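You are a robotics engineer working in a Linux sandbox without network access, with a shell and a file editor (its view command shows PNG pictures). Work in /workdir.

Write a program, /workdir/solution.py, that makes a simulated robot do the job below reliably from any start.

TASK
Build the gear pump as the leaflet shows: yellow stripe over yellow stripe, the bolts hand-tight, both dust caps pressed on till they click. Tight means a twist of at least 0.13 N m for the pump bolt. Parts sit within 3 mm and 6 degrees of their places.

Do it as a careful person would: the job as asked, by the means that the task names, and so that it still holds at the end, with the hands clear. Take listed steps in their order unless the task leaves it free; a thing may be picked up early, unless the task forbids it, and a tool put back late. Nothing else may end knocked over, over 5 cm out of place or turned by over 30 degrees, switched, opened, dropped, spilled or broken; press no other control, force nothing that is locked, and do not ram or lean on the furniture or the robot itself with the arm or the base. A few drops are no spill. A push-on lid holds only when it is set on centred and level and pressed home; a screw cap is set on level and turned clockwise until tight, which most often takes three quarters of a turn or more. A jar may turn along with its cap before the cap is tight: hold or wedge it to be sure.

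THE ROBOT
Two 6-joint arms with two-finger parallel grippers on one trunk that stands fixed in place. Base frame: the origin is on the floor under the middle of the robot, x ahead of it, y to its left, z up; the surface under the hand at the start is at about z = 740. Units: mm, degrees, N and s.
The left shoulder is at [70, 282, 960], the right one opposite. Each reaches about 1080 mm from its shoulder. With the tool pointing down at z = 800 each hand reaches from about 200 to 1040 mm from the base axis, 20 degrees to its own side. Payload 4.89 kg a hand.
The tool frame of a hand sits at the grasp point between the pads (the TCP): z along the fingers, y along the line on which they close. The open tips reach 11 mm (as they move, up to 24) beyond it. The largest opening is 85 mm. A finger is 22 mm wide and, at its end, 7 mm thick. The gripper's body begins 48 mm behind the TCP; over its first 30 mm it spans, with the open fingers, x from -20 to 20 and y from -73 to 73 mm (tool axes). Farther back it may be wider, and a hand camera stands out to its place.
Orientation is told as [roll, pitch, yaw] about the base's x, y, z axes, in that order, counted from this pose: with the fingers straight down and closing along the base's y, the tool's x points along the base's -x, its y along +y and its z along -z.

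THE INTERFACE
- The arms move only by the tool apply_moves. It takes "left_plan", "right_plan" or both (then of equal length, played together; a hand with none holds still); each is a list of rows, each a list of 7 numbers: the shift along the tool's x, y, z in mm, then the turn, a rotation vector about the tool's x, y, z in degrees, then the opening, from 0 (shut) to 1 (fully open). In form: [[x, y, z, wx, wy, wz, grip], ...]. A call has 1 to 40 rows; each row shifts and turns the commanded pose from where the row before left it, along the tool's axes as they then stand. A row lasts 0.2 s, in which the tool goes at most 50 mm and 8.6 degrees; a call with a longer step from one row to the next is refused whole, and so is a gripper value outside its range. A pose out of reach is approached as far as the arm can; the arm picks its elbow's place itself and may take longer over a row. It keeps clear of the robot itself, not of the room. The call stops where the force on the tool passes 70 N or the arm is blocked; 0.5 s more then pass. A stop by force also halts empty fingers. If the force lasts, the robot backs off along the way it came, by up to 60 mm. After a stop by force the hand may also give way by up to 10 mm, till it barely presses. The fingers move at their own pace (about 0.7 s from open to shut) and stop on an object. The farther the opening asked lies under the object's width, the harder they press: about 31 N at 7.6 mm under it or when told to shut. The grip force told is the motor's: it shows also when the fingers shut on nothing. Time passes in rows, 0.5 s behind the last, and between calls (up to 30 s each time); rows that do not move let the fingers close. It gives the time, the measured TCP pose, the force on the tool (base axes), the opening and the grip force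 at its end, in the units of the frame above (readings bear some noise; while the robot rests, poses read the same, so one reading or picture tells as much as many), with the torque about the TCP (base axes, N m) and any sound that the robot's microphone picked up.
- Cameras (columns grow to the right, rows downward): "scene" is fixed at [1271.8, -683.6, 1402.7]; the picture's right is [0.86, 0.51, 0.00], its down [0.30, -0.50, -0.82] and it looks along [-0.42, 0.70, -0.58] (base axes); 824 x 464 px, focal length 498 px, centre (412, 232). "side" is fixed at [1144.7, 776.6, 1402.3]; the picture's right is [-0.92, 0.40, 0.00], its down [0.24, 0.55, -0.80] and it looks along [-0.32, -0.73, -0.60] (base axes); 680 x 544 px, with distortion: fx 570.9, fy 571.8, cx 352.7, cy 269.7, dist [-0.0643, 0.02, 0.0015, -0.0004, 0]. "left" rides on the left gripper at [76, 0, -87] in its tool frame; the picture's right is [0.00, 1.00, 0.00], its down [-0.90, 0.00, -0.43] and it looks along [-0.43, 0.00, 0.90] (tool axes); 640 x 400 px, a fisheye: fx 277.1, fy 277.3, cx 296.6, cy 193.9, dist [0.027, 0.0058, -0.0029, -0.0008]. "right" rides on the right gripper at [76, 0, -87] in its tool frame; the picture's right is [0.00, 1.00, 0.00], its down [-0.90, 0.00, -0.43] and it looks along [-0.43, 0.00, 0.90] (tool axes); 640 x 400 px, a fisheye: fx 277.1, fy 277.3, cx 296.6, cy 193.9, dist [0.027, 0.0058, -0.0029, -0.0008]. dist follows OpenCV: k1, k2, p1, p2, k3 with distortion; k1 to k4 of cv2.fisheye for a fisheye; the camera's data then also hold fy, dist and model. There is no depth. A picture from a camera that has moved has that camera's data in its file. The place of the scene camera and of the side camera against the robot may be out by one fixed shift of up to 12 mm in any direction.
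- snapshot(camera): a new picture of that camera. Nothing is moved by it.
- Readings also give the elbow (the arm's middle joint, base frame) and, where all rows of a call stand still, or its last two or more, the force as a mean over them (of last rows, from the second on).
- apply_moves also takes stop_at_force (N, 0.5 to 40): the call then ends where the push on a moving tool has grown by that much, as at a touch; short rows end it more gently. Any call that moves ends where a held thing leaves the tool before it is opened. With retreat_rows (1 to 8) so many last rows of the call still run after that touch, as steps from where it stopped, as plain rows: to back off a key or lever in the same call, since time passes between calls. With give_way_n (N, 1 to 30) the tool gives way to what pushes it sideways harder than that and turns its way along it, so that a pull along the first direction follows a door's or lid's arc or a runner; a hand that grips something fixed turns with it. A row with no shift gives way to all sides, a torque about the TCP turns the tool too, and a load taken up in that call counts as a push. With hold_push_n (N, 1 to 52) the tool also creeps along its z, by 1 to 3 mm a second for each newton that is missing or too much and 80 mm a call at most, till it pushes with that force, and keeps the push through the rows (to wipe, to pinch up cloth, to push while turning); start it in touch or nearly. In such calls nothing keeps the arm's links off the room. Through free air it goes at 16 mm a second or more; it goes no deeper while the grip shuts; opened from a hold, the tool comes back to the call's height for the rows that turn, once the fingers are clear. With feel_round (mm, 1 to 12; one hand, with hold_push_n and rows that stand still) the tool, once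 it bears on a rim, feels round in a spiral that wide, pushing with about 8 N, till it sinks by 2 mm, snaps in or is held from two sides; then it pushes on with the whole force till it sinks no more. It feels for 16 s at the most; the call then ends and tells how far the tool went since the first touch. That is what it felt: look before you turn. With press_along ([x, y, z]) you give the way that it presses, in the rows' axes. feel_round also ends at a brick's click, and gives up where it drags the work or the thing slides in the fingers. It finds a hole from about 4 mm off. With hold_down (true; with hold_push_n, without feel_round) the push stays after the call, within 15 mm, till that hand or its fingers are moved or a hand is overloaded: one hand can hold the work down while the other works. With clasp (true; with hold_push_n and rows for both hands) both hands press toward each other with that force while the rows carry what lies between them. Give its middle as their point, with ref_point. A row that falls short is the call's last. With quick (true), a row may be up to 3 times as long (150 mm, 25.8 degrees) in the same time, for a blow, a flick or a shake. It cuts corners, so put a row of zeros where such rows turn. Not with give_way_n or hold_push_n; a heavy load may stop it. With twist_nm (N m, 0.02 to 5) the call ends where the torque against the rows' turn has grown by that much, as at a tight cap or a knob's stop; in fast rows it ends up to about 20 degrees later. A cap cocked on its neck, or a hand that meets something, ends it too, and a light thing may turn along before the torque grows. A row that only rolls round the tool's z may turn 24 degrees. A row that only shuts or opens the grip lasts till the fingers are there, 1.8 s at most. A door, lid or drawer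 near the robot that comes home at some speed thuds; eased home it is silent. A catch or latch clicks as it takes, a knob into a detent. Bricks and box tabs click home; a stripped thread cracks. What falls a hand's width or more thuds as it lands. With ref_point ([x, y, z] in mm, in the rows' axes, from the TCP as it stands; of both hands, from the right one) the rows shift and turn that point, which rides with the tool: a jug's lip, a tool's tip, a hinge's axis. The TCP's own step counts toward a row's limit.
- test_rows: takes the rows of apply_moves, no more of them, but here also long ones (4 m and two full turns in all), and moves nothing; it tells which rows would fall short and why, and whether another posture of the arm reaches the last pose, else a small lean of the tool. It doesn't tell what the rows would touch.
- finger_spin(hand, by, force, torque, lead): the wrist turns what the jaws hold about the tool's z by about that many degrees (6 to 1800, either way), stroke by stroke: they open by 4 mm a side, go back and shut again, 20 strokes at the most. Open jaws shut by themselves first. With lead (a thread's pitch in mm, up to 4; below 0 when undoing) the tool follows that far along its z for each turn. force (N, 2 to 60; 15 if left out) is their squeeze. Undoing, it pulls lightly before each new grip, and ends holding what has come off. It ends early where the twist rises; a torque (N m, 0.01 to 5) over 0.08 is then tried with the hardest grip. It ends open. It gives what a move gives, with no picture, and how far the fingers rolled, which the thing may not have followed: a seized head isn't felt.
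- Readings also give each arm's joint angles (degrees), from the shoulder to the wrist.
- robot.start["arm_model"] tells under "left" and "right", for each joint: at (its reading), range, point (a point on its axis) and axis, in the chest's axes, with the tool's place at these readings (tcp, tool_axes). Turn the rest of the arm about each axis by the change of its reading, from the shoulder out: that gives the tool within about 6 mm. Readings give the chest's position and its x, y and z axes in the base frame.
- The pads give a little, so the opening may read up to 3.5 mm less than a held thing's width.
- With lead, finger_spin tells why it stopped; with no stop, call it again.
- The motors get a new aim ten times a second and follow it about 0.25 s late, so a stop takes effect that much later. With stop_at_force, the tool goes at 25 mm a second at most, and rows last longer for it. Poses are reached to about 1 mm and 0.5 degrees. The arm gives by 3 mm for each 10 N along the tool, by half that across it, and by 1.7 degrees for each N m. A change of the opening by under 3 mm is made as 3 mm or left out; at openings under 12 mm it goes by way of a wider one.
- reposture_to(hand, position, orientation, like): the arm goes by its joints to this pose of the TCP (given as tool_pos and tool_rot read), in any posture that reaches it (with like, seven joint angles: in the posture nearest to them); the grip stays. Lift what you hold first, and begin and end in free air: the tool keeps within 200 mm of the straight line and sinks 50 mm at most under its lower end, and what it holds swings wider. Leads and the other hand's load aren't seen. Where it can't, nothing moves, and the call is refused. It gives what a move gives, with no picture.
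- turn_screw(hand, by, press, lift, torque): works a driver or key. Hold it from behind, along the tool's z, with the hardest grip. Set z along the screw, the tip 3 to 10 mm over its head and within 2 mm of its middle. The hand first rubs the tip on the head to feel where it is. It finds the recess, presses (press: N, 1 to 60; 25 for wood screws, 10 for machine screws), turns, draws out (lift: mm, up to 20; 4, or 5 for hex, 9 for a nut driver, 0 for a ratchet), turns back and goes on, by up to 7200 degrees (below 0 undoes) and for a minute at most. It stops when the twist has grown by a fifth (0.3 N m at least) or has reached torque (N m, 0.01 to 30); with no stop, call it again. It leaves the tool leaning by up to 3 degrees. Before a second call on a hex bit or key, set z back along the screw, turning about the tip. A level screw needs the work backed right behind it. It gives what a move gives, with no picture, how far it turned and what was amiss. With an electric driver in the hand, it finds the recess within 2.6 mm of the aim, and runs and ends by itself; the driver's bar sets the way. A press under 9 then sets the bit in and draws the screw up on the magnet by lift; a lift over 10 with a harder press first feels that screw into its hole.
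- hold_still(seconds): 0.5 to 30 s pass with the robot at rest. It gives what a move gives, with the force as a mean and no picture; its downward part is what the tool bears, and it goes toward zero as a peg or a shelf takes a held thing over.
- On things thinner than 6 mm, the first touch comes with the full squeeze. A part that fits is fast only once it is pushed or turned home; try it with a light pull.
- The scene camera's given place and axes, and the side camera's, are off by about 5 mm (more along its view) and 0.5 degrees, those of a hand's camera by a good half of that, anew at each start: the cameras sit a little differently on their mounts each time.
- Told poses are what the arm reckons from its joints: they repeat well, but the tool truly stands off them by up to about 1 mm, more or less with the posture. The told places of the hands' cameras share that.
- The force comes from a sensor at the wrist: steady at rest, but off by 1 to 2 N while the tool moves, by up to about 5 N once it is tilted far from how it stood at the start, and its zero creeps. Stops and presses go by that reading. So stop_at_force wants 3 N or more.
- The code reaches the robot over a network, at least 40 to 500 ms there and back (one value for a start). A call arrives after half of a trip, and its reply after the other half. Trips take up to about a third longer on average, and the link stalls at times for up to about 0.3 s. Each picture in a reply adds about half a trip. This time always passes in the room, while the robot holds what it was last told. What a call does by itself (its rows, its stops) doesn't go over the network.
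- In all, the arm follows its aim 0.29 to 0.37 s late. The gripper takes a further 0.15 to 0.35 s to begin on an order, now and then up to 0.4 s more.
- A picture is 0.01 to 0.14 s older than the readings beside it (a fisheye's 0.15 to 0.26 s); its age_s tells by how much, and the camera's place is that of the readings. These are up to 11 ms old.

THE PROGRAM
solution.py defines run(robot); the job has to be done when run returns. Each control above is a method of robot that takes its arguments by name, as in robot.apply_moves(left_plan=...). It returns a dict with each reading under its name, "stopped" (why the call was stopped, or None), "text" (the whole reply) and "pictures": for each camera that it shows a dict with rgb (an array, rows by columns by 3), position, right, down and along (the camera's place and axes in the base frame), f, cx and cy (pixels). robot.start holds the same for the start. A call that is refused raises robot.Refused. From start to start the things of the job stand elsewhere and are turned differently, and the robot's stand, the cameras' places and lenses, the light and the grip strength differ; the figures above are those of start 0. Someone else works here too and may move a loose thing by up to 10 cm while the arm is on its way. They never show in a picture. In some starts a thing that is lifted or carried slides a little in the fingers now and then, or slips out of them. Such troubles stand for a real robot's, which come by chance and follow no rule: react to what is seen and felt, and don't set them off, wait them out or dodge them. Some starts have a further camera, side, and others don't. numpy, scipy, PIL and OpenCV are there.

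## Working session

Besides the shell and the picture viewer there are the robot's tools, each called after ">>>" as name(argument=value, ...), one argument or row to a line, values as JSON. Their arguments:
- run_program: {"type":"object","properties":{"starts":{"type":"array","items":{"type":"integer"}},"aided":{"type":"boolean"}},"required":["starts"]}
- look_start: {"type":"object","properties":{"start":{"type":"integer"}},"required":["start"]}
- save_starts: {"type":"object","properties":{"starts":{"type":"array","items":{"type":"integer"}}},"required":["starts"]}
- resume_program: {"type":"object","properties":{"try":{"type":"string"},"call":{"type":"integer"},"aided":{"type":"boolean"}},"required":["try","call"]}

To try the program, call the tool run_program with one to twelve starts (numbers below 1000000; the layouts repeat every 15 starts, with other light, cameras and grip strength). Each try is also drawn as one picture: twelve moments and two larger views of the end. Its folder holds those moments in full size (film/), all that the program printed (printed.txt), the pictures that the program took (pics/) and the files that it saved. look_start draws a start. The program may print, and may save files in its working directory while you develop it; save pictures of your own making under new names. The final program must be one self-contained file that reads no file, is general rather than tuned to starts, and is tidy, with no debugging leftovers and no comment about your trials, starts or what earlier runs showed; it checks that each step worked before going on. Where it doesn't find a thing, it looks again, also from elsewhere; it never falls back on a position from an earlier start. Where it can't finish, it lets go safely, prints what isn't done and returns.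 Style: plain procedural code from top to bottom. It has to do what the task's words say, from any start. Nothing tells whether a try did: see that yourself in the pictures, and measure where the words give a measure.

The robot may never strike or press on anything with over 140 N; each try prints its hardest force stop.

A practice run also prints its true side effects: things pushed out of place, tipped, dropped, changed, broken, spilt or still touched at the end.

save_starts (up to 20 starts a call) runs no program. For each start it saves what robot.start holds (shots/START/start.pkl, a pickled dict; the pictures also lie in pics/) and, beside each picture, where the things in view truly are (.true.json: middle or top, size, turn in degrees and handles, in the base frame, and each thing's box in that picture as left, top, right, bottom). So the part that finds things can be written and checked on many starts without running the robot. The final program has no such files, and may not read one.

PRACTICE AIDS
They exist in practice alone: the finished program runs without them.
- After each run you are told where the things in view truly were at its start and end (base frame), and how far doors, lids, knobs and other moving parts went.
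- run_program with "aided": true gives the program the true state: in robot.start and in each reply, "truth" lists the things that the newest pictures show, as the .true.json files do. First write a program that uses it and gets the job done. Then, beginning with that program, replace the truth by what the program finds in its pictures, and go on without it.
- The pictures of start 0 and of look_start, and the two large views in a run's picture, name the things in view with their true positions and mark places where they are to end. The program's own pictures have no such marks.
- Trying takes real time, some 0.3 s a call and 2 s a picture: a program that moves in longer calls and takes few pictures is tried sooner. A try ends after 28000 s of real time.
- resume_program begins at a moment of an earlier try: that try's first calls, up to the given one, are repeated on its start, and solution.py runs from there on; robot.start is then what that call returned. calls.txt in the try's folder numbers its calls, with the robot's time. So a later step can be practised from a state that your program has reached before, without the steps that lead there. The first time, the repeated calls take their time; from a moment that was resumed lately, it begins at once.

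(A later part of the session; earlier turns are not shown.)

```bash
cd /workdir; cat src/35_finding.py src/40_survey.py
```

```text
# ---------------------------------------------------------------- finding things

def make_chart(views, low, high, cell):
    """A grid over the bench on which the views are laid, height by height."""
    xs, ys = (np.arange(a, b, cell, dtype=np.float32) for a, b in zip(low, high))
    return {"views": [dict(view, free=view["free"].copy()) for view in views], "cell": cell, "layers": {},
            "places": np.stack(np.meshgrid(xs, ys, indexing="ij"), -1)}


def blank_out(chart, things):
    """Takes known things out of the chart's views, so that they are not mistaken for others."""
    chart["layers"].clear()
    for thing in things:
        for piece in thing["pieces"]:
            rim = rim_of(piece, 12)[0]
            points = carry(thing["pose"], np.vstack([rim + end * piece["half"][2] * UP for end in (1, -1)]))
            for view in chart["views"] if piece["colour"] != "orange" else []:
                ahead = unit(points - eye_of(view)) @ camera_pose(view)[:3, 2] > 0.2
                if ahead.sum() > 2:
                    hull = cv2.convexHull(project(view, points[ahead]).round().astype(np.int32))
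                    cv2.fillConvexPoly(view["free"], hull, 0)
                    cv2.polylines(view["free"], [hull], True, 0, 3)


def laid_views(chart, z):
    """For each view its colours at the chart's places at this height, and how much they count."""
    points = np.dstack([chart["places"], np.full(chart["places"].shape[:2], z, np.float32)])
    for view in chart["views"]:
        pixels, ray = project(view, points), eye_of(view).astype(np.float32) - points
        reach = length(ray)
        yield sample(view["rgb"], pixels), sample(view["free"], pixels) * np.maximum(ray[..., 2] / reach, 0) ** 3 * (300 / reach) ** 2


def layer(chart, colour, z):
    """How much of a colour the views show at each place at this height."""
    if (colour, z) not in chart["layers"] and colour == "no mat":
        chart["layers"][colour, z] = 1 - np.max([(weight > 0) * likeness(rgb, "mat") for rgb, weight in laid_views(chart, z)], 0)
    if (colour, z) not in chart["layers"]:
        total, weights = 0, 0.02
        for rgb, weight in laid_views(chart, z):
            total, weights = total + weight * likeness(rgb, colour), weights + weight
        chart["layers"][colour, z] = total / weights
    return chart["layers"][colour, z]


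@functools.cache
def marks_of(kind, way, cell, bore_weight=0.0):
    """A thing from above: for each colour, places (x, y, z, weight) that have it and, weighted below 0, that do not."""
    rest = resting(kind, way)
    thing = make_thing(kind, rest)
    corners = carry(rest, thing["corners"])
    low, high = corners.min(0) - (5 * cell + 8, 5 * cell + 8, 0), corners.max(0) + (5 * cell + 8, 5 * cell + 8, 0)
    grid = np.stack(np.meshgrid(*(np.arange(a + cell / 4, b, cell / 2) for a, b in zip(low[:2], high[:2])), indexing="ij"), -1)
    top, owner = np.full(grid.shape[:2], -1.0), np.full(grid.shape[:2], -1)
    for z in np.arange(0.1, high[2] + 1, max(1.0, cell / 2)):
        local = carry(inverse(rest), np.dstack([grid, np.full(grid.shape[:2], z)]))
        for index, piece in enumerate(thing["pieces"]):
            inside = piece_distance(piece, local) < cell / 8
            if index == 0 and way == ("upside down" if kind in CAPS else "upright"):
                for x, y, radius in HOLES.get(kind, []):
                    inside &= np.hypot(local[..., 0] - x, local[..., 1] - y) > radius
            top[inside], owner[inside] = z, index
    marks = {}
    for colour in {piece["colour"] for piece in thing["pieces"]} - {None}:
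        own = np.isin(owner, [i for i, piece in enumerate(thing["pieces"]) if piece["colour"] == colour])
        if own.sum() < 12:
            continue
        away, nearest = ndimage.distance_transform_edt(~own, cell / 2, return_indices=True)
        round_about = (away > 1 + cell / 2) & (away < 6 + 2 * cell) & ((owner < 0) | (colour in ("yellow", "slate")))
        bore = round_about & ndimage.binary_fill_holes(own)
        weight = own / own.sum() - round_about / round_about.sum() - bore_weight * bore / max(bore.sum(), 1)
        marks[colour] = np.dstack([grid, top[tuple(nearest)], weight])[weight != 0]
    return marks


def evidence(thing, views, screens):
    """How well the views show a resting part's colours where they belong, and not round about."""
    placing, scores = thing["pose"] @ inverse(resting(thing["kind"], thing["way"])), []
    for colour, rows in marks_of(thing["kind"], thing["way"], *((3.0, 0) if thing["kind"] in PLATES else (1.5, 0.5))).items():
        points, total, seen = carry(placing, rows[:, :3]), 0, 0
        for view in views:
            pixels = project(view, points)
            shows = sample(view["free"], pixels)
            shows[rows[:, 3] > 0] &= in_sight(points[rows[:, 3] > 0] + UP, eye_of(view), screens)
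            total, seen = total + shows * likeness(sample(view["rgb"], pixels), colour), seen + shows.astype(int)
        body, about = np.maximum(rows[:, 3], 0), np.maximum(-rows[:, 3], 0)
        if body @ (seen > 0) > 0.25:
            scores.append(body @ total / (body @ seen) - about.sum() * (about @ total) / (about @ seen + 1e-6))
    return np.exp(np.mean(np.log(np.maximum(scores, 0.01)))) if scores else 0.0


def matches(chart, kind, way, floor):
    """Poses at which the chart shows this thing resting on this floor, with their scores, the best first."""
    rest, cell = resting(kind, way), chart["cell"]
    marks = marks_of(kind, way, cell)
    upright_rod = PIECES[kind][0]["corner"] == PIECES[kind][0]["half"][0] and way != "lying"
    one_way = kind in ("cover", "bolt", "drive gear")
    yaws = [0] if upright_rod else np.arange(0, 360 if one_way else 180, 9 if kind in COUNTS else 3)
    scores, rung = [], 4 * cell
    for yaw in yaws:
        score = 1.0
        for colour, rows in marks.items():
            cells = np.round(carry(flat(0, 0, 0, yaw), rows[:, :3])[:, :2] / cell).astype(int)
            levels = rung * np.round((floor + rows[:, 2] - 2) / rung) + 2
            reach, total = abs(cells).max(), 0
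            for z in np.unique(levels):
                kernel = np.zeros((2 * reach + 1, 2 * reach + 1), np.float32)
                np.add.at(kernel, tuple((cells[levels == z] + reach).T), rows[levels == z, 3])
                total = total + cv2.filter2D(layer(chart, colour, z), -1, kernel, borderType=cv2.BORDER_CONSTANT)
            score = score * np.maximum(total, 0.01) ** (1 / len(marks))
        scores.append(score)
    best, which = np.max(scores, 0), np.argmax(scores, 0)
    peaks = np.argwhere((best == ndimage.maximum_filter(best, int(14 / cell) | 1)) & (best > 0.1))
    found = [(float(best[i, j]), flat(*chart["places"][i, j], floor, yaws[which[i, j]]) @ rest) for i, j in peaks]
    return sorted(found, key=lambda match: -match[0])[:60]


# ---------------------------------------------------------------- mapping the bench

def named(*kinds):
    return [thing for thing in world["things"] if thing["kind"] in kinds]


def fitted_part(step):
    return next((thing for thing in world["things"] if thing["fitted"] == step), None)


def survey():
    """Views of the whole bench from high above it."""
    tour = [(560, 500, 1060, 0, 0), (420, 435, 1060, 0, 0), (660, 140, 1060, 0, 0), (800, 140, 1040, 0, 0), (830, 420, 1040, 0, 0),
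            (850, 400, 1030, 12, 90), (900, 380, 1000, 25, 160), (870, 150, 1000, 25, 170)]
    views = []
    for (hand, side), (x, y, z, lean, yaw) in itertools.product(SIDE.items(), tour):
        travel(hand, frame((x, side * y, z), (0, -lean, 0)) @ pointing(-side * yaw, 0))
        views.append(look(hand))
    return views


def stands_over(thing, point, piece=0, margin=0.0):
    """Whether a point lies over one of a level thing's pieces."""
    local, piece = carry(inverse(thing["pose"]), point), thing["pieces"][piece]
    return (abs(local - piece["middle"])[:2] < piece["half"][:2] + margin).all()


def make_rest(way="upright", floor=BENCH, on=None):
    """A way to rest at some height: on the bench, on another thing, or sunk into a hole of that."""
    return {"way": way, "floor": floor, "on": on, "sunk": top_of(on) - floor if on else 0.0}


def candidate(kind, rest, pose, score):
    """A thing as it was matched; what lies on the bench may rest on the base's foot plate."""
    if rest["floor"] == BENCH and kind in COUNTS:
        ends = carry(pose, [(0, 0, 3), (0, 0, 0.85 * height_of(kind))])
        low, high = (FOOT_PLATE * any(stands_over(base, end, 1) for base in named("base")) for end in ends)
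        pose = raised(turned(pose, np.degrees((high - low) / length(ends[1] - ends[0])) * np.cross(pose[:3, 2], UP), ends[0]), low)
    return dict(make_thing(kind, pose), score=score, **rest)


def ruled_out(thing):
    return any((other["kind"], other["way"]) == (thing["kind"], thing["way"]) and length(middle_of(other) - middle_of(thing)) < 6
               for other in world["ruled out"])


def can_be(thing, neighbours):
    """Whether a thing could rest so: well on its support, not inside another, and not where the fingers found nothing."""
    axis = carry(thing["pose"], thing["middle"] + np.linspace(0.1, 0.45, 5)[:, None] * height_of(thing["kind"]) * UP)
    low, high = world["bench"]
    return (((axis[:, :2] > low + 30) & (axis[:, :2] < high - 30)).all() and distance_to(neighbours, axis).min() > 0
            and (not thing["on"] or stands_over(thing["on"], middle_of(thing), 0, -16 if thing["sunk"] else 2))
            and not any(stands_over(other, axis[0], 0, 30) for other in named("clutter"))
            and not any(stands_over(other, axis[0]) for other in named("leaflet foot")) and not ruled_out(thing))


def add_found(chart, kind, rest):
    """Adds the best matches to the map, till the kit's count is reached, and takes them out of the chart."""
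    found = []
    for score, pose in matches(chart, kind, rest["way"], rest["floor"]):
        thing = candidate(kind, rest, pose, score)
        if len(named(kind)) < COUNTS.get(kind, 1) and can_be(thing, world["things"]):
            world["things"].append(thing)
            found.append(thing)
    blank_out(chart, found)
    return found


def carve(views, places):
    """Steps of boxes, the lowest first, that enclose what stands on these places: it ends where a view shows the mat behind."""
    chart, pieces = make_chart(views, places.min(0) - 10, places.max(0) + 10, 2), []
    layers = [ndimage.binary_opening(layer(chart, "no mat", BENCH + z) > 0.6, iterations=2) for z in range(6, 250, 6)]
    tops = 6 * np.cumprod(layers, 0).sum(0)
    low, high = np.full(2, np.inf), np.full(2, -np.inf)
    for z in range(tops.max(), 0, -6):
        solid = chart["places"][tops >= z]
        if ((solid < low) | (solid > high)).any():
            low, high = np.minimum(low, solid.min(0)), np.maximum(high, solid.max(0))
            pieces.insert(0, slab(None, *(high - low), 0, z + 3, 1, (low + high) / 2))
    return pieces


def add_clutter(chart, views):
    """Whatever else covers a good patch of the mat is an obstacle."""
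    seen = sum(weight for _, weight in laid_views(chart, BENCH + 2)) > 0.05
    places = np.dstack([chart["places"], np.full(seen.shape, BENCH + 2)])
    low, high = world["bench"]
    unknown = seen & (layer(chart, "mat", BENCH + 2) < 0.35) & (distance_to(world["things"], places) > 20)
    unknown &= ((chart["places"] > low + 10) & (chart["places"] < high - 10)).all(-1)
    patches, count = ndimage.label(ndimage.binary_opening(unknown, np.ones((7, 7))))
    for index in range(1, count + 1):
        pieces = carve(views, chart["places"][patches == index])
        world["things"] += [make_thing("clutter", flat(0, 0, BENCH), pieces)] if pieces else []


def map_large_things(views):
    """Begins the map anew with the bench and room for a rail along its edges, the leaflet, the base, the racks, the plates and the clutter."""
    coarse = make_chart(views, (380, -820), (1320, 820), 6)
    patches = ndimage.label(ndimage.binary_opening(layer(coarse, "mat", BENCH + 2) > 0.4, iterations=2))[0]
    mat = coarse["places"][patches == 1 + np.argmax(np.bincount(patches.ravel(), minlength=2)[1:])]
    if len(mat) < 1000:
        raise Trouble("the bench is not to be seen")
    low, high = world["bench"] = np.percentile(mat, (0.5, 99.5), axis=0)
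    world["things"] = [make_thing("rail", flat(x, 0, BENCH), [slab(None, 70, 1800, 0, 88)]) for x in (low[0] - 45, high[0] + 45)]
    for foot in add_found(coarse, "leaflet foot", make_rest()):
        if (world["bench"].mean(0) - foot["pose"][:2, 3]) @ foot["pose"][:2, 1] > 0:
            foot["pose"] = foot["pose"] @ flat(0, 0, 0, 180)
        leaflet = make_thing("leaflet", foot["pose"] @ frame(*LEAFLET_ON_FOOT))
        world["things"].append(leaflet)
        leaflet["pose"] = fit_resting(leaflet, views, [], 4, spans=(6, 4, 3, 2))[0]
        leaflet["home"] = leaflet["pose"][:3, 3]
    chart = make_chart(views, *world["bench"], 2.5)
    blank_out(chart, world["things"])
    for kind in ("base", "low rack", "tall rack", *PLATES):
        for thing in add_found(chart, kind, make_rest(floor=BENCH + SHELVES.get(kind, 0))):
            thing["pose"] = fit_resting(thing, views, others(thing), 5)[0]
    for plate in named("wear plate"):
        world["things"].append(make_thing("plate stand", raised(plate["pose"], -SHELVES["wear plate"])))
    if not named("base"):
        raise Trouble("the pump's base is not to be seen")
    blank_out(coarse, world["things"])
    add_clutter(coarse, views)


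def map_small_things(views):
    """Adds the small parts, as they stand in the rack or on the bench."""
    for rack in named("tall rack"):
        chart = make_chart(views, middle_of(rack)[:2] - 115, middle_of(rack)[:2] + 115, 1.5)
        for kind in ("idler gear", "dowel"):
            add_found(chart, kind, make_rest("upright", BENCH + SHELVES[kind], rack))
    chart = make_chart(views, *world["bench"], 2.5)
    blank_out(chart, world["things"])
    for kind in ("red cap", "blue cap", "bushing", "bolt", "drive gear"):
        for thing in add_found(chart, kind, make_rest("lying" if kind == "bolt" else "upright")):
            thing["pose"] = fit_resting(thing, views, others(thing), 2, spans=(3, 2, 1.5))[0]


# ---------------------------------------------------------------- calibration

def varied_poses(hand, point, count):
    """Tool poses that show a point from sides, heights and parts of the picture as unlike as can be."""
    settings = np.array(list(itertools.product(range(0, 360, 30), (-30, -12, 0, 25), (-45, 0, 45), (62, 90, 135))), float)
    poses = np.array([shifted(pointing(yaw, tilt), point) @ frame((-10, aside, -far)) for yaw, tilt, aside, far in settings])
    able = strain(hand, poses, 85, obstacles(hand)) < 1.5
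    if able.sum() < count:
        raise Trouble("the pump's base is out of reach")
    settings, poses = settings[able], poses[able]
    traits = np.c_[poses[:, :3, 0], 2 * poses[:, :2, 2], settings[:, 2] / 90, settings[:, 3] / 70]
    chosen = [0]
    while len(chosen) < count:
        chosen.append(np.argmax(length(traits[:, None] - traits[chosen]).min(1)))
    return sorted(poses[chosen], key=lambda pose: joints_for(hand, pose)[5])


def fit_mount(base, views):
    """Fits the camera's seat on the hand and the base's pose together. Gives how well they suit, and both."""
    mount, pose = np.eye(4), base["pose"]

    def scene(numbers):
        seat = mount @ frame(numbers[:3], numbers[3:6])
        return [(dict(view, mount=seat), pose @ flat(*numbers[6:])) for view in views]

    for spread, spans in ((6, (14, 10, 7, 5)), (4, (5, 4, 3, 2, 1.5, 1.5))):
        numbers, share = fit_edges(base, scene, [spread] * 3 + [0.4] * 3 + [spread, spread, 1, 2], spans)
        view, pose = scene(numbers)[0]
        mount = view["mount"]
    return share, mount, pose


def stripe_evidence(pose, views):
    """Above 0 where the views show the yellow stripe on the front of a base with this pose."""
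    points = carry(pose, [(STRIPE_X + x, -29, z) for x in (-2, 0, 2) for z in (48, 52, 56)])
    total = 0.0
    for view in views:
        pixels, facing = project(view, points), unit(eye_of(view) - points[4]) @ -pose[:3, 1]
        total += max(facing - 0.12, 0) * (sample(view["free"], pixels) * (likeness(sample(view["rgb"], pixels), "yellow") - 0.1)).mean()
    return total


def calibrate():
    """Each hand looks at the base from many sides, to learn where its camera sits and where the pump stands."""
    base, views = named("base")[0], []
    for hand in ("right", "left"):
        own = []
        for pose in varied_poses(hand, carry(base["pose"], (0, 0, 62)), 8):
            travel(hand, pose)
            own.append(look(hand))
        fits = [fit_mount(dict(base, pose=shifted(base["pose"], shift)), own) for shift in [0 * UP, *ring(8, 5)]]
        share, world["mount"][hand], world["pump"][hand] = max(fits, key=lambda one: one[0])
        log("calibrated", hand, world["mount"][hand][:3, 3], turn_of(world["mount"][hand]), world["pump"][hand][:3, 3], yaw_of(world["pump"][hand]), share)  # DEV
        if share < 0.7:
            raise Trouble("the cameras could not be calibrated")
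        base["pose"], views = world["pump"][hand], views + own
    half_turn = flat(0, 0, 0, 180)
    log("stripe", stripe_evidence(base["pose"], views), stripe_evidence(base["pose"] @ half_turn, views))  # DEV
    if stripe_evidence(base["pose"] @ half_turn, views) > stripe_evidence(base["pose"], views):
        world["pump"] = {hand: pose @ half_turn for hand, pose in world["pump"].items()}


def learn_the_bench():
    world["things"] = [make_thing("unknown", flat(850, 0, BENCH), [slab(None, 800, 1600, 0, 215)])]
    views = survey()
    map_large_things(views)
    world["things"].append(make_thing("unknown", flat(850, 0, BENCH), [slab(None, 800, 1600, 0, 100)]))
    calibrate()
    for rack in named("tall rack"):
        views += [view for x in (-45, 45) for view in looks_at(carry(rack["pose"], (x, 0, 70)), 110, 1)]
    map_large_things(views)
    named("base")[0]["pose"] = world["pump"]["left"]
    map_small_things(views)


# ---------------------------------------------------------------- looking closely

def stands_out(kind, on):
    colours = PIECES[kind][0]["colour"], on["pieces"][0]["colour"] or "wood"
    return length(np.subtract(*(COLOURS[colour] for colour in colours))) > 0.42


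def rests_of(kind):
    """All the ways in which a loose part may rest."""
    ways = ["upright"] + ["lying"] * (kind not in PLATES) + ["upside down"] * (kind in CAPS)
    tops = named("base", "tall rack", "low rack", "plate stand", *PLATES)
    tops += [make_thing("foot plate", base["pose"], base["pieces"][1:2]) for base in named("base")]
    rests = [make_rest(way) for way in ways]
    rests += [make_rest(way, top_of(on), on) for on in tops for way in ways if stands_out(kind, on)]
    return rests + [make_rest("upright", BENCH + SHELVES[kind], rack) for rack in named("tall rack") if kind in SHELVES and kind not in PLATES]


def judge(guess, views, neighbours, **freedom):
    """Fits a resting part to the views, and notes how well its colours and its outline then suit them."""
    pose, share = fit_resting(guess, views, neighbours, **freedom)
    colours = evidence(dict(guess, pose=pose), views, neighbours)
    if guess["sunk"] and PIECES[guess["kind"]][0]["colour"] == "grey":
        colours = max(colours, 0.25)
    if share * colours > 0.1: log("      guess", guess["kind"], guess["way"], guess["floor"], np.round(carry(pose, guess["middle"]), 1), "%.0f" % yaw_of(pose @ inverse(resting(guess["kind"], guess["way"]))), "ev %.2f share %.2f" % (colours, share))  # DEV
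    return dict(guess, pose=pose, share=share, merit=share * colours)


def let_lean(guess, views, neighbours):
    """The guess itself or, where that suits the views clearly better, the same part leaning on something."""
    skin, best, fixed = skin_of(guess["kind"]), guess, [other for other in neighbours if other["kind"] not in COUNTS or other["fitted"]]
    turns = np.outer((0, 11, -11), np.cross(UP, guess["pose"][:3, 2])) if guess["way"] == "lying" else [0 * UP, *ring(11, 4, yaw_of(guess["pose"]))]
    for turn in turns if guess["way"] == "lying" or guess["kind"] in PLATES and not guess["fitted"] else []:
        pose = turned(guess["pose"], turn, middle_of(guess))
        pose = raised(pose, guess["floor"] - carry(pose, skin)[:, 2].min())
        leaning = judge(dict(guess, pose=pose), views, neighbours, lift=3.0, spans=(8, 5, 3, 2, 1.5))
        points = carry(leaning["pose"], skin)
        depth = -min(points[:, 2].min() - BENCH, distance_to(fixed, points).min(), 0)
        differs = abs(points - carry(guess["pose"], skin))[:, 2].max() > 3
        if differs and depth < 2.5 and leaning["share"] > guess["share"] + 0.08 and leaning["merit"] > best["merit"]:
            best = dict(leaning, pose=raised(leaning["pose"], depth))
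    return best


def seated_guesses(kind):
    """A part of this kind in each seat of the pump that is due for one and empty."""
    steps = itertools.takewhile(lambda step: step[0] == kind, world["steps"])
    return [dict(make_thing(kind, seat_pose(world["busy"], step)), way="upright", floor=BENCH + step[1][2], on=None,
                 sunk=step[2] - step[1][2], score=0.0, fitted=step) for step in steps if not fitted_part(step)]


def guesses_for(kind, rests, views, middle, reach, neighbours):
    """Where within reach of a place the views may show a part of this kind, the likeliest first."""
    guesses = []
    for (floor, _), alike in itertools.groupby(rests, lambda rest: (rest["floor"], id(rest["on"]))):
        alike, low, high = list(alike), middle[:2] - reach, middle[:2] + reach
        if alike[0]["on"]:
            corners = carry(alike[0]["on"]["pose"], alike[0]["on"]["corners"])[:, :2]
            low, high = np.maximum(low, corners.min(0) - 40), np.minimum(high, corners.max(0) + 40)
        if (high - low).min() < 50:
            continue
        chart = make_chart(views, low, high, 1.5 if (high - low).max() < 300 else 2.5)
        blank_out(chart, [other for other in neighbours if top_of(other) > floor + alike[0]["sunk"] + 1])
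        for rest in alike:
            found = [candidate(kind, rest, pose, score) for score, pose in matches(chart, kind, rest["way"], floor)]
            found = [guess for guess in found if can_be(guess, neighbours)][:2 if rest["on"] else 5]
            if rest["way"] == "lying" or kind == "cover":
                found += [dict(guess, pose=turned(guess["pose"], 180 * UP, middle_of(guess))) for guess in found]
            guesses += [judge(guess, views, neighbours) for guess in found]
    return sorted(guesses, key=lambda guess: -guess["merit"])


def all_guesses(kind, views, middle, reach):
    """The same for every way to rest, in the pump too."""
    seated = [judge(guess, views, world["things"], spread=0.7) for guess in seated_guesses(kind)
              if (abs(middle_of(guess) - middle)[:2] < reach).all() and not ruled_out(guess)]
    neighbours = [other for other in world["things"] if kind not in PLATES or other["fitted"] or other["kind"] not in SMALL]
    return seated + [guess for guess in guesses_for(kind, rests_of(kind), views, middle, reach, neighbours)
                     if all(length(middle_of(guess) - middle_of(other)) > 4 for other in seated)]


def spot(thing, view):
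    """Follows a part in a close view, also where it has been pushed aside. Gives whether it shows."""
    neighbours, middle = others(thing), middle_of(thing)
    best = judge(thing, [view], neighbours)
    if not thing["on"]:
        for guess in guesses_for(thing["kind"], [make_rest(thing["way"], thing["floor"])], [view], middle, 130, neighbours)[:1]:
            rival = guess["share"] > best["share"] or length(middle_of(guess) - middle) > 25
            best = guess if rival and guess["merit"] > max(1.2 * best["merit"], 0.17) else best
    shows = best["merit"] > 0.12 or best["share"] > 0.8
    keep_view(view, best, best["pose"], "spot" if shows else "lost")  # DEV
    if shows:
        thing["pose"] = best["pose"]
    return shows


def likeliest(guesses):
    return sorted(guesses, key=lambda guess: -guess["merit"] - 0.3 * guess["score"] + 0.06 * bool(guess["on"]))


def best_guess(first, views):
    """What close views make of the place of a first guess."""
    guesses = likeliest(all_guesses(first["kind"], views, middle_of(first), 70))[:4]
    guesses += [] if first["fitted"] else [judge(first, views, world["things"])]
    return max((let_lean(guess, views, world["things"]) for guess in guesses), key=lambda guess: guess["merit"], default=first)


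def confirm(guesses):
    """Looks at the likeliest places from three sides each, and adds the first part that is there to the map."""
    places = []
    for guess in likeliest(guesses):
        place = middle_of(guess)
        if len(places) < 3 and all(length(place - other) > 30 for other in places):
            places.append(place)
            views = looks_at(place, 90, 3)
            best = best_guess(guess, views)
            for i, view in enumerate(views): keep_view(view, best, best["pose"], "found%d" % i)  # DEV
            log("   found", best["kind"], best["way"], best["floor"], middle_of(best), "axis", best["pose"][:3, 2], "merit %.2f share %.2f" % (best["merit"], best["share"]), bool(best["fitted"]), true_near(best))  # DEV
            if best["merit"] > 0.16 and best["share"] > 0.42:
                world["things"].append(dict(best, confirmed=True))
                return True
    return False


def search_near(thing):
    """Takes a part off the map, and looks for it round its last place."""
    kind, middle = thing["kind"], middle_of(thing)
    world["things"] = others(thing)
    confirm(all_guesses(kind, looks_at(middle, 200, 3), middle, 260))


def search_everywhere(kind):
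    """Looks for a part all over the bench, from other places each time."""
    world.update({"ruled out": [], "searches": world["searches"] + 1})
    places = [(x, y, BENCH) for y in (-300, 0, 300) for x in (720, 960)] + ring(60, 5)[world["searches"] % 5]
    views = survey() + [view for place in places for view in looks_at(place, 200, 1)]
    middle = world["bench"].mean(0)
    return confirm(all_guesses(kind, views, middle, world["bench"][1] - middle))
```

```bash
cd /workdir; cat src/50_grips.py
```

```text
# ---------------------------------------------------------------- grips

STAND_OFF = 55.0
LEAFLET_LEEWAY = 32.0


def tips_at(place, tilt, low, width, lead=None):
    """The tool pose whose tilted fingertips reach down to low over a place, their middle lead ahead of it."""
    lead = np.clip(tilt / 5, -11, 11) if lead is None else lead
    middle = (lead * np.cos(np.radians(tilt)), 0, low + 11 * abs(np.sin(np.radians(tilt))))
    return place @ shifted(pointing(0, tilt), middle) @ frame((0, 0, -tip_reach(width)))


def make_grip(place, tilt, low, width, spare, cost=0.0, final=True, lead=None):
    """A grip in the part's frame; final says that it is fit for putting the part into the pump."""
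    return {"tool": tips_at(place, tilt, low, width, lead), "width": width, "open": width + spare, "release": width + spare,
            "final": final, "cost": cost + 0.5 * (tilt / 45) ** 2 + 1.5 * (spare < 8)}


def both_ways(*tilts):
    return sorted({sign * tilt for tilt in tilts for sign in (1, -1)})


def clear_of(kind, grips):
    """The grips whose open fingers keep clear of the part itself."""
    part = [make_thing(kind, np.eye(4))]
    return [grip for grip in grips if distance_to(part, carry(grip["tool"], hand_balls(grip["open"])[:, :3])).min() > 1.2]


def plate_grips(kind):
    """Across the plate; and, only to fetch it from afar, by the housing's end wall or by a port of the cover."""
    width, low = HOLDS[kind]
    grips = [make_grip(flat(x, 0, 0, yaw), tilt, low, width, spare, (x / 20) ** 2, abs(x) < 20) for spare in (9, 5)
             for yaw in (0, 180) for x in (0, -13, 13, -30, 30) for tilt in both_ways(0, 10, 20, 28, 36, 45, 55)]
    if kind == "housing":
        grips += [make_grip(flat(x, 0, 0, yaw), tilt, 13, 22.3, 9, 3.0, False)
                  for x in (-42.8, 42.8) for yaw in (90, 270) for tilt in both_ways(30, 36, 42, 47, 52)]
    return grips + clear_of(kind, [make_grip(flat(*port["middle"][:2], 0, yaw), tilt, 29.5, 2 * port["corner"], 9, 2.0, False)
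                                   for port in PIECES[kind][2:] for yaw in range(0, 360, 15) for tilt in both_ways(20, 33, 44, 54)])


@functools.cache
def skew_grips(kind):
    """Askew on a long lying part, which the shutting fingers swing round."""
    bench, grips = inverse(resting(kind, "lying")), []
    for station, skew, yaw, tilt in itertools.product((8, -12), both_ways(20, 38, 56), (0, 180), both_ways(20, 33, 43, 52)):
        grip = make_grip(bench @ flat(station, 0, 0, yaw + skew), tilt, 1.5, PIECES[kind][0]["corner"] * 2, 6 + 0.6 * abs(skew), 4.0, False)
        grips.append(dict(grip, swing=bench @ turned(resting(kind, "lying"), skew * UP, (station, 0, 0))))
    return clear_of(kind, grips)


def fetching_grips(kind):
    """Only to fetch a lying part from an awkward place: by its two ends or, high or low and rolled round it, by its thickest piece."""
    bench, height = inverse(resting(kind, "lying")), height_of(kind)
    thick = max(PIECES[kind], key=lambda piece: piece["half"][0])
    radius, tilts, grips = thick["half"][0], both_ways(0, 12, 22, 30, 38, 46, 55), []
    lows = sorted({max(radius - 7, 1.5), min(radius - 2, 7.5)})
    for tilt, low, spare, yaw in itertools.product(tilts, lows, (9, 6), (0, 180)):
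        if height < 78:
            grips.append(make_grip(bench @ flat(0, 0, 0, yaw + 90), tilt, low, height, spare, 3.0, False))
        if kind not in ("bolt", "dowel"):
            place = bench @ flat(thick["middle"][2] - height / 2, 0, 0, yaw)
            grips += [make_grip(frame(turn=(0, 0, roll)) @ place, tilt, low, 2 * radius, spare, 2.0 + abs(roll) / 10, False) for roll in (0, -15, 15)]
    return grips


def lying_grips(kind):
    """Leaning along a lying part, near its top. A bolt may also be taken lower on its shank, or rolled round it."""
    bench, height, grips = inverse(resting(kind, "lying")), height_of(kind), []
    radius = max(piece["half"][0] for piece in PIECES[kind])
    for lean, (yaw, sign) in itertools.product((-55, -45, -30, -15, 0, 15, 30, 38, 45, 52, 60), ((0, -1), (180, 1))):
        cost = ((lean - 50) / 40) ** 2 if lean > 0 else 1.0
        if kind != "bolt":
            station = height / 2 - {"dowel": 13, "idler gear": 7, "drive gear": 7}.get(kind, 4)
            grips.append(make_grip(bench @ flat(station, 0, 0, yaw), sign * lean, max(radius - 7, 1.5), HOLDS[kind][0], 14, cost))
            continue
        station = np.interp(lean, (30, 45, 60), (10, 5.5, -5.5))
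        for back, roll, spare in itertools.product((0, 10, 22), (0, -13, 13), (12, 7)):
            low = 1.5 + (12 + spare / 2) * abs(np.sin(np.radians(roll)))
            if back < 15 or not roll:
                place = frame(turn=(0, 0, roll)) @ bench @ flat(station - back, 0, 0, yaw)
                grip = make_grip(place, sign * lean, low, 10, spare, cost + back / 10 + abs(roll) / 10, lean >= 0 and not roll and back < 15)
                grips.append(dict(grip, release=28))
    return grips + fetching_grips(kind)


@functools.cache
def grips_for(kind, way):
    if kind in PLATES or way == "lying":
        return plate_grips(kind) if kind in PLATES else lying_grips(kind)
    width, low = HOLDS[kind]
    bench = inverse(resting(kind, way))
    return ([make_grip(bench, tilt, low, width, spare, 0.0, way == "upright")
             for spare in (12, 7) for tilt in both_ways(0, 10, 20, 28, 36, 44, 52, 60)]
            + [make_grip(bench, tilt, low + 1, width, 12, 3.0, False, 3) for tilt in (38, 43, 47, 51, 55)])


def same_poses(kind, way, pose):
    """All poses that put the part in the same place."""
    if way != "lying" and kind not in PLATES:
        return np.array([pose @ flat(0, 0, 0, yaw) for yaw in np.arange(0, 360, 7.5)])
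    if kind in ("wear plate", "housing", "bushing", "dowel"):
        return np.array([pose, turned(pose, 180 * UP, carry(pose, height_of(kind) / 2 * UP))])
    return pose[None]


def tool_costs(hand, tools, widths, things, clearings):
    """The strain of an array of tool poses, with one width for each column, and of the poses by which they are left."""
    costs = np.full(tools.shape[:2], np.inf)
    for width in set(widths):
        which = np.equal(widths, width)
        poses = tools[:, which].reshape(-1, 4, 4)
        cost = strain(hand, poses, width, things)
        for clearing in clearings:
            able = np.isfinite(cost)
            cost[able] += 0.3 * strain(hand, clearing(poses[able]), width, things)
        costs[:, which] = cost.reshape(len(tools), -1)
    return costs


def bench_costs(hand, poses, grips, things):
    """For each pose of a loose part and each grip, the cost of picking it up or setting it down so."""
    tools = poses[:, None] @ np.array([grip["tool"] for grip in grips])
    clearings = [lambda tool: tool @ frame((0, 0, -STAND_OFF)), lambda tool: tool @ frame((0, 0, -20)), lambda tool: raised(tool, 8)]
    return (tool_costs(hand, tools, [grip["open"] for grip in grips], things, clearings)
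            + np.minimum(0.2 * slant_of(tools, (0, 0, 20)) ** 2, 2) + [grip["cost"] for grip in grips])


def release_lift(step, grip):
    """How far over its seat a part is let go, so that the fingertips stay clear of what is built."""
    deck = max(top_of(thing) for thing in named("base", *PLATES) if thing["fitted"] or thing["kind"] == "base")
    lift = deck + 2 - carry(grip["tool"], finger_balls(grip["width"])[0][:, :3])[:, 2].min() - BENCH - step[1][2]
    return lift if lift > 3 else 0.0


def seat_pose(hand, step):
    """Where a part belongs, as this hand reckons. What goes on the cover follows the cover's play."""
    return world["pump"][hand] @ (world["cover shift"] if step[2] > 120 else np.eye(4)) @ frame(step[1])


def pump_costs(hand, step, grips, things):
    """For each grip the best pose of the part in the pump, and the cost of putting it there."""
    seats, rise = same_poses(step[0], "upright", seat_pose(hand, step)), step[2] - step[1][2]
    lifts = np.array([release_lift(step, grip) for grip in grips])
    apt = (lifts < rise - 5) & [grip["final"] for grip in grips]
    costs = np.full((len(seats), len(grips)), np.inf)
    if apt.any():
        tools = seats[:, None] @ np.array([grip["tool"] for grip in grips])[apt]
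        widths = np.array([grip["release"] for grip in grips])[apt]
        costs[:, apt] = tool_costs(hand, shifted(tools, lifts[apt, None] * UP), widths, things, [lambda tool: raised(tool, 15)])
        costs[:, apt] += 0.3 * tool_costs(hand, raised(tools, rise + 12), widths, things, [])
    return seats[costs.argmin(0)], costs.min(0)


# ---------------------------------------------------------------- planning a move

def failures_like(tools):
    """A cost for each tool pose that is like one which has failed."""
    return sum(1.5 * (sum(gap(tools.reshape(-1, 4, 4), tool)) < 25).reshape(tools.shape[:-2]) for tool in world["failed"])


def pick_options(thing, spared=(), added=(), grips=None):
    """The ways to pick a part up, the best first."""
    grips = grips or grips_for(thing["kind"], thing["way"])
    poses, options = same_poses(thing["kind"], thing["way"], thing["pose"]), []
    tools = poses[:, None] @ np.array([grip["tool"] for grip in grips])
    for hand in SIDE:
        costs = bench_costs(hand, poses, grips, obstacles(hand, thing, *spared) + list(added))
        costs += failures_like(tools) + 0.2 * (hand != world["busy"])
        options += [{"hand": hand, "grip": grip, "from": poses[best], "tool": poses[best] @ grip["tool"], "cost": cost}
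                    for grip, best, cost in zip(grips, costs.argmin(0), costs.min(0)) if np.isfinite(cost)]
    return sorted(options, key=lambda option: option["cost"])


def least_cost(options):
    return min([np.inf] + [option["cost"] for option in options])


def finished_pump():
    return make_thing("pump", world["pump"]["left"], [slab(None, 108, 58, 42, 139)])


def free_spots(thing, count):
    """Places on the mat with room for this part, spread over the reach of both hands."""
    places = np.array([(x, y, BENCH + 8) for x in range(620, 921, 25) for y in range(-450, 451, 25)], float)
    room = distance_to(others(thing), places, 150.0) - length(thing["corners"] - thing["middle"]).max()
    places, room = places[room > min(15, room.max() - 10)], room[room > min(15, room.max() - 10)]
    chosen = [np.argmax(room)]
    while len(chosen) < min(count, len(places)):
        chosen.append(np.argmax(length(places[:, None] - places[chosen]).min(1) + 1.5 * np.minimum(room, 50)))
    return places[chosen, :2]


def direct_plans(thing, step, options):
    """The options that lead straight into the pump."""
    plans = []
    for hand in SIDE:
        own = [option for option in options if option["hand"] == hand]
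        if own:
            seats, costs = pump_costs(hand, step, [option["grip"] for option in own], obstacles(hand, thing))
            plans += [dict(option, move=fit, step=step, to=seat, cost=option["cost"] + cost) for option, seat, cost in zip(own, seats, costs)]
    return [plan for plan in plans if np.isfinite(plan["cost"])]


def resting_plans(thing, options, way):
    """The options that lead to a rest of this way on the bench, from which a good grip leads on into the pump."""
    kind, step = thing["kind"], next(step for step in world["steps"] if step[0] == thing["kind"])
    yaws = range(0, 360, 30) if kind in PLATES or way == "lying" else [0]
    rests = [flat(x, y, BENCH, yaw) @ resting(kind, way) for x, y in free_spots(thing, 12) for yaw in yaws]
    poses = np.concatenate([same_poses(kind, way, rest)[::2 if len(yaws) == 1 else 1] for rest in rests])
    if way == "lying" != thing["way"]:
        poses = np.array([pose @ flat(0, 0, 0, roll) for pose in poses for roll in (0, 180)])
    grips, onward, plans = grips_for(kind, way), np.full(len(rests), 30.0), []
    for hand in SIDE:
        lasts = pump_costs(hand, step, grips, obstacles(hand, thing))[1]
        best = np.argsort(lasts + [grip["cost"] for grip in grips])[:8]
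        costs = bench_costs(hand, poses, [grips[index] for index in best], obstacles(hand, thing) + [finished_pump()])
        onward = np.minimum(onward, (costs + lasts[best]).reshape(len(rests), -1).min(1))
    for hand in SIDE:
        own = [option for option in options if option["hand"] == hand and (poses[:2] @ option["grip"]["tool"])[:, 2, 2].min() < -0.5][:8]
        if own:
            costs = bench_costs(hand, poses, [dict(option["grip"], cost=0) for option in own], obstacles(hand, thing))
            costs += np.repeat(onward, len(poses) // len(rests))[:, None] + 5 * (kind in CAPS and way == "lying")
            plans += [dict(option, move=fetch, to=poses[best], rest=rests[best * len(rests) // len(poses)], way=way, cost=option["cost"] + cost + 1.5)
                      for option, best, cost in zip(own, costs.argmin(0), costs.min(0))]
    return [plan for plan in plans if np.isfinite(plan["cost"])]


def bench_plans(thing, options):
    """Ways to set a part down in a handier place, resting as it does or turned a quarter toward upright."""
    ways = {thing["way"], "lying" if thing["kind"] in ("bolt", "dowel") or thing["way"] == "upside down" else "upright"}
    if thing["kind"] in ("bolt", "dowel") or "gear" in thing["kind"]:
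        ways = {thing["way"] if "gear" in thing["kind"] else "lying"}
    return [plan for way in sorted(ways) for plan in resting_plans(thing, options, way)]


def swing_plans(thing):
    """Ways to swing a long lying part round by a pinch askew."""
    if thing["way"] != "lying" or thing["kind"] not in ("bolt", "dowel"):
        return []
    plans = {}
    for option in pick_options(thing, grips=skew_grips(thing["kind"])):
        pose = option["from"] @ option["grip"]["swing"]
        if pose.round().tobytes() not in plans:
            onward = least_cost(pick_options(dict(thing, pose=pose), [thing]))
            plans[pose.round().tobytes()] = dict(option, move=swing, to=pose, cost=option["cost"] + onward)
    return list(plans.values())


def handy_starts(tools, spared):
    """For each hand the handiest of these poses of its shut fingers, with their costs."""
    starts = []
    for hand in SIDE if len(tools) else []:
        costs = bench_costs(hand, tools, [{"tool": np.eye(4), "open": 0, "cost": 0}], obstacles(hand, *spared))[:, 0] + 3 * failures_like(tools)
        best = np.argsort(costs)[:min(60, np.isfinite(costs).sum())]
        starts += [(hand, tools[best], costs[best])] if len(best) else []
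    return starts


def shove_plans(thing, move, starts, way, run_up, extra):
    """Ways to shove a part over the bench in one direction, from these starts, to where a grip comes easier."""
    skin, shares, plans = carry(thing["pose"], skin_of(thing["kind"])) + 3 * UP, np.linspace(0.1, 1, 8)[:, None], []
    for reach in (30, 60, 110) if starts else []:
        room = distance_to(others(thing), skin + shares[:, None] * reach * way).min(1)
        choices = []
        for hand, tools, costs in starts:
            along = [strain(hand, shifted(tools, shift), 0, obstacles(hand, thing)) for shift in shares * (run_up + reach) * way]
            costs = costs + np.max(along, 0)
            choices.append({"move": move, "hand": hand, "tool": tools[costs.argmin()], "shift": (run_up + reach) * way,
                            "to": shifted(thing["pose"], reach * way), "cost": extra + 0.3 * costs.min()})
        plan = min(choices, key=lambda choice: choice["cost"])
        if np.isinf(plan["cost"]) or room.min() < min(8, distance_to(others(thing), skin).min() - 1):
            break
        moved = dict(thing, pose=plan["to"])
        onward = min(least_cost(pick_options(moved, [thing])), length(middle_of(moved) - shoulder_of(plan["hand"])) / 20 + 200 / (room[-1] + 10))
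        plans.append(dict(plan, cost=plan["cost"] + onward))
    return plans


def drag_plans(thing):
    """Ways to draw a plate by its rim, or a lying part lengthwise, under the shut fingertips."""
    if thing["kind"] in PLATES:
        rim, outward = rim_of(thing["pieces"][0], 20)
        points, ways, extra = carry(thing["pose"], rim - 10 * outward + thing["pieces"][0]["half"][2] * UP), ring(1, 12), 3
    elif thing["way"] == "lying":
        axis = carry(thing["pose"], np.linspace(6, height_of(thing["kind"]) - 5, 6)[:, None] * UP)
        points, ways, extra = axis - distance_to([thing], axis)[:, None] * UP, unit(thing["pose"][:3, 2] * [[1, 1, 0], [-1, -1, 0]]), 10
    else:
        return []
    tools = np.array([tips_at(flat(x, y, 0, yaw), tilt, z, 0, 11) for x, y, z in points
                      for yaw in range(-180, 180, 10) for tilt in (15, 25, 33, 39, 44, 49, 54)])
    balls = hand_balls(0)[:, :3] @ tools[:, :3, :3].swapaxes(1, 2) + tools[:, None, :3, 3]
    starts = handy_starts(tools[distance_to([thing], balls).min(1) > -1.5], [thing])
    return [plan for way in ways for plan in shove_plans(thing, drag, starts, way, 0, extra)]


def sweep_plans(thing):
    """Ways to push a part ahead of the shut fingertips, which start behind it and keep low."""
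    skin, tips, plans = carry(thing["pose"], skin_of(thing["kind"])), [], []
    for yaw, tilt, spin in itertools.product(range(0, 360, 15), (8, 25, 40, 52), range(0, 360, 90)):
        tool = pointing(yaw, tilt) @ flat(0, 0, 0, spin)
        points = carry(tool, hand_balls(0)[:, :3])
        lowest = np.r_[points[points[:, 2] < points[:, 2].min() + 3, :2].mean(0), points[:, 2].min()]
        tips += [shifted(tool, low * UP - lowest) for low in thing["floor"] + np.array([2, FOOT_PLATE + 1.5]) if low < skin[:, 2].max() - 4]
    for way in carry(world["pump"]["left"], ring(1, 12)) - world["pump"]["left"][:3, 3]:
        across, middle = np.cross(UP, way), skin.mean(0) * (1, 1, 0)
        run_up = 17 - ((skin - middle) @ way).min()
        tools = np.concatenate([shifted(np.array(tips), middle - run_up * way + share * np.ptp(skin @ across) * across) for share in (-0.25, 0, 0.25)])
        onward = [strain(hand, shifted(tools, 40 * way), 0, obstacles(hand, thing)) for hand in SIDE]
        plans += shove_plans(thing, sweep, handy_starts(tools[np.isfinite(onward).any(0)], []), way, 10, 8)
    return plans


def slide_plans(thing):
    """Ways to slide the leaflet's stand a little along its length, so that an elbow gets past it to a part."""
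    stand, plans = named("leaflet", "leaflet foot"), []
    for leaflet, side in itertools.product(stand[1:], (1, -1)):
        way, edge = side * leaflet["pose"][:3, 0], carry(leaflet["pose"], (-side * 210, 0, 0))
        shift = way * (LEAFLET_LEEWAY - (leaflet["pose"][:3, 3] - leaflet["home"]) @ way)
        moved = [dict(part, pose=shifted(part["pose"], shift)) for part in stand]
        if length(shift) < 10 or distance_to(others(*stand), carry(moved[0]["pose"], skin_of("leaflet foot"))).min() < 3:
            continue
        onward = least_cost(pick_options(thing, stand, moved))
        tools = np.array([shifted(pointing(yaw_of(leaflet["pose"]) + yaw, side * sign * tilt), edge) @ frame((11 * side * sign, 0, -tip_reach(0)))
                          for yaw, sign in ((0, 1), (180, -1)) for tilt in (25, 35, 45, 55)])
        for hand in SIDE:
            costs = (strain(hand, shifted(tools, -15 * way), 0, obstacles(hand))
                     + strain(hand, shifted(tools, shift - 15 * way), 0, obstacles(hand, *stand) + moved))
            plans.append({"move": slide_leaflet, "hand": hand, "tool": tools[costs.argmin()], "shift": shift, "cost": 4 + 0.3 * costs.min() + onward})
    return plans


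def loose(*kinds):
    return [thing for thing in named(*kinds) if not thing["fitted"]]


def plan_move(thing, step):
    """The part to move next and how, so that this one gets into the pump or, with no step, to a handier place."""
    options = pick_options(thing)
    if least_cost(options) > 9:
        for other in sorted(loose(*COUNTS), key=lambda other: length(middle_of(other) - middle_of(thing)))[1:5]:
            if least_cost(pick_options(thing, [other])) < min(least_cost(options) - 3, 20):
                plans = bench_plans(other, pick_options(other))
                if plans:
                    return other, min(plans, key=lambda plan: plan["cost"])
        plans = []
        for more_plans in (swing_plans, drag_plans, slide_plans, sweep_plans) if not thing["sunk"] else []:
            plans += more_plans(thing) if least_cost(plans + options) > 11 or more_plans != sweep_plans else []
        if least_cost(plans) < least_cost(options):
            return thing, min(plans, key=lambda plan: plan["cost"])
    plans = direct_plans(thing, step, options) if step and (thing["kind"] not in CAPS or thing["way"] == "upright") else []
    if least_cost(plans) > least_cost(options) + 4:
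        plans += bench_plans(thing, options)
    return thing, min(plans, key=lambda plan: plan["cost"], default=None)


def gets_out_of_reach(thing):
    """Whether a part will be hard to get at once the pump stands, and had better be fetched now."""
    spared = loose(*COUNTS)
    later = least_cost(pick_options(thing, spared, [finished_pump()]))
    return later > 9 or later > max(5, least_cost(pick_options(thing, spared)) + 2)
```

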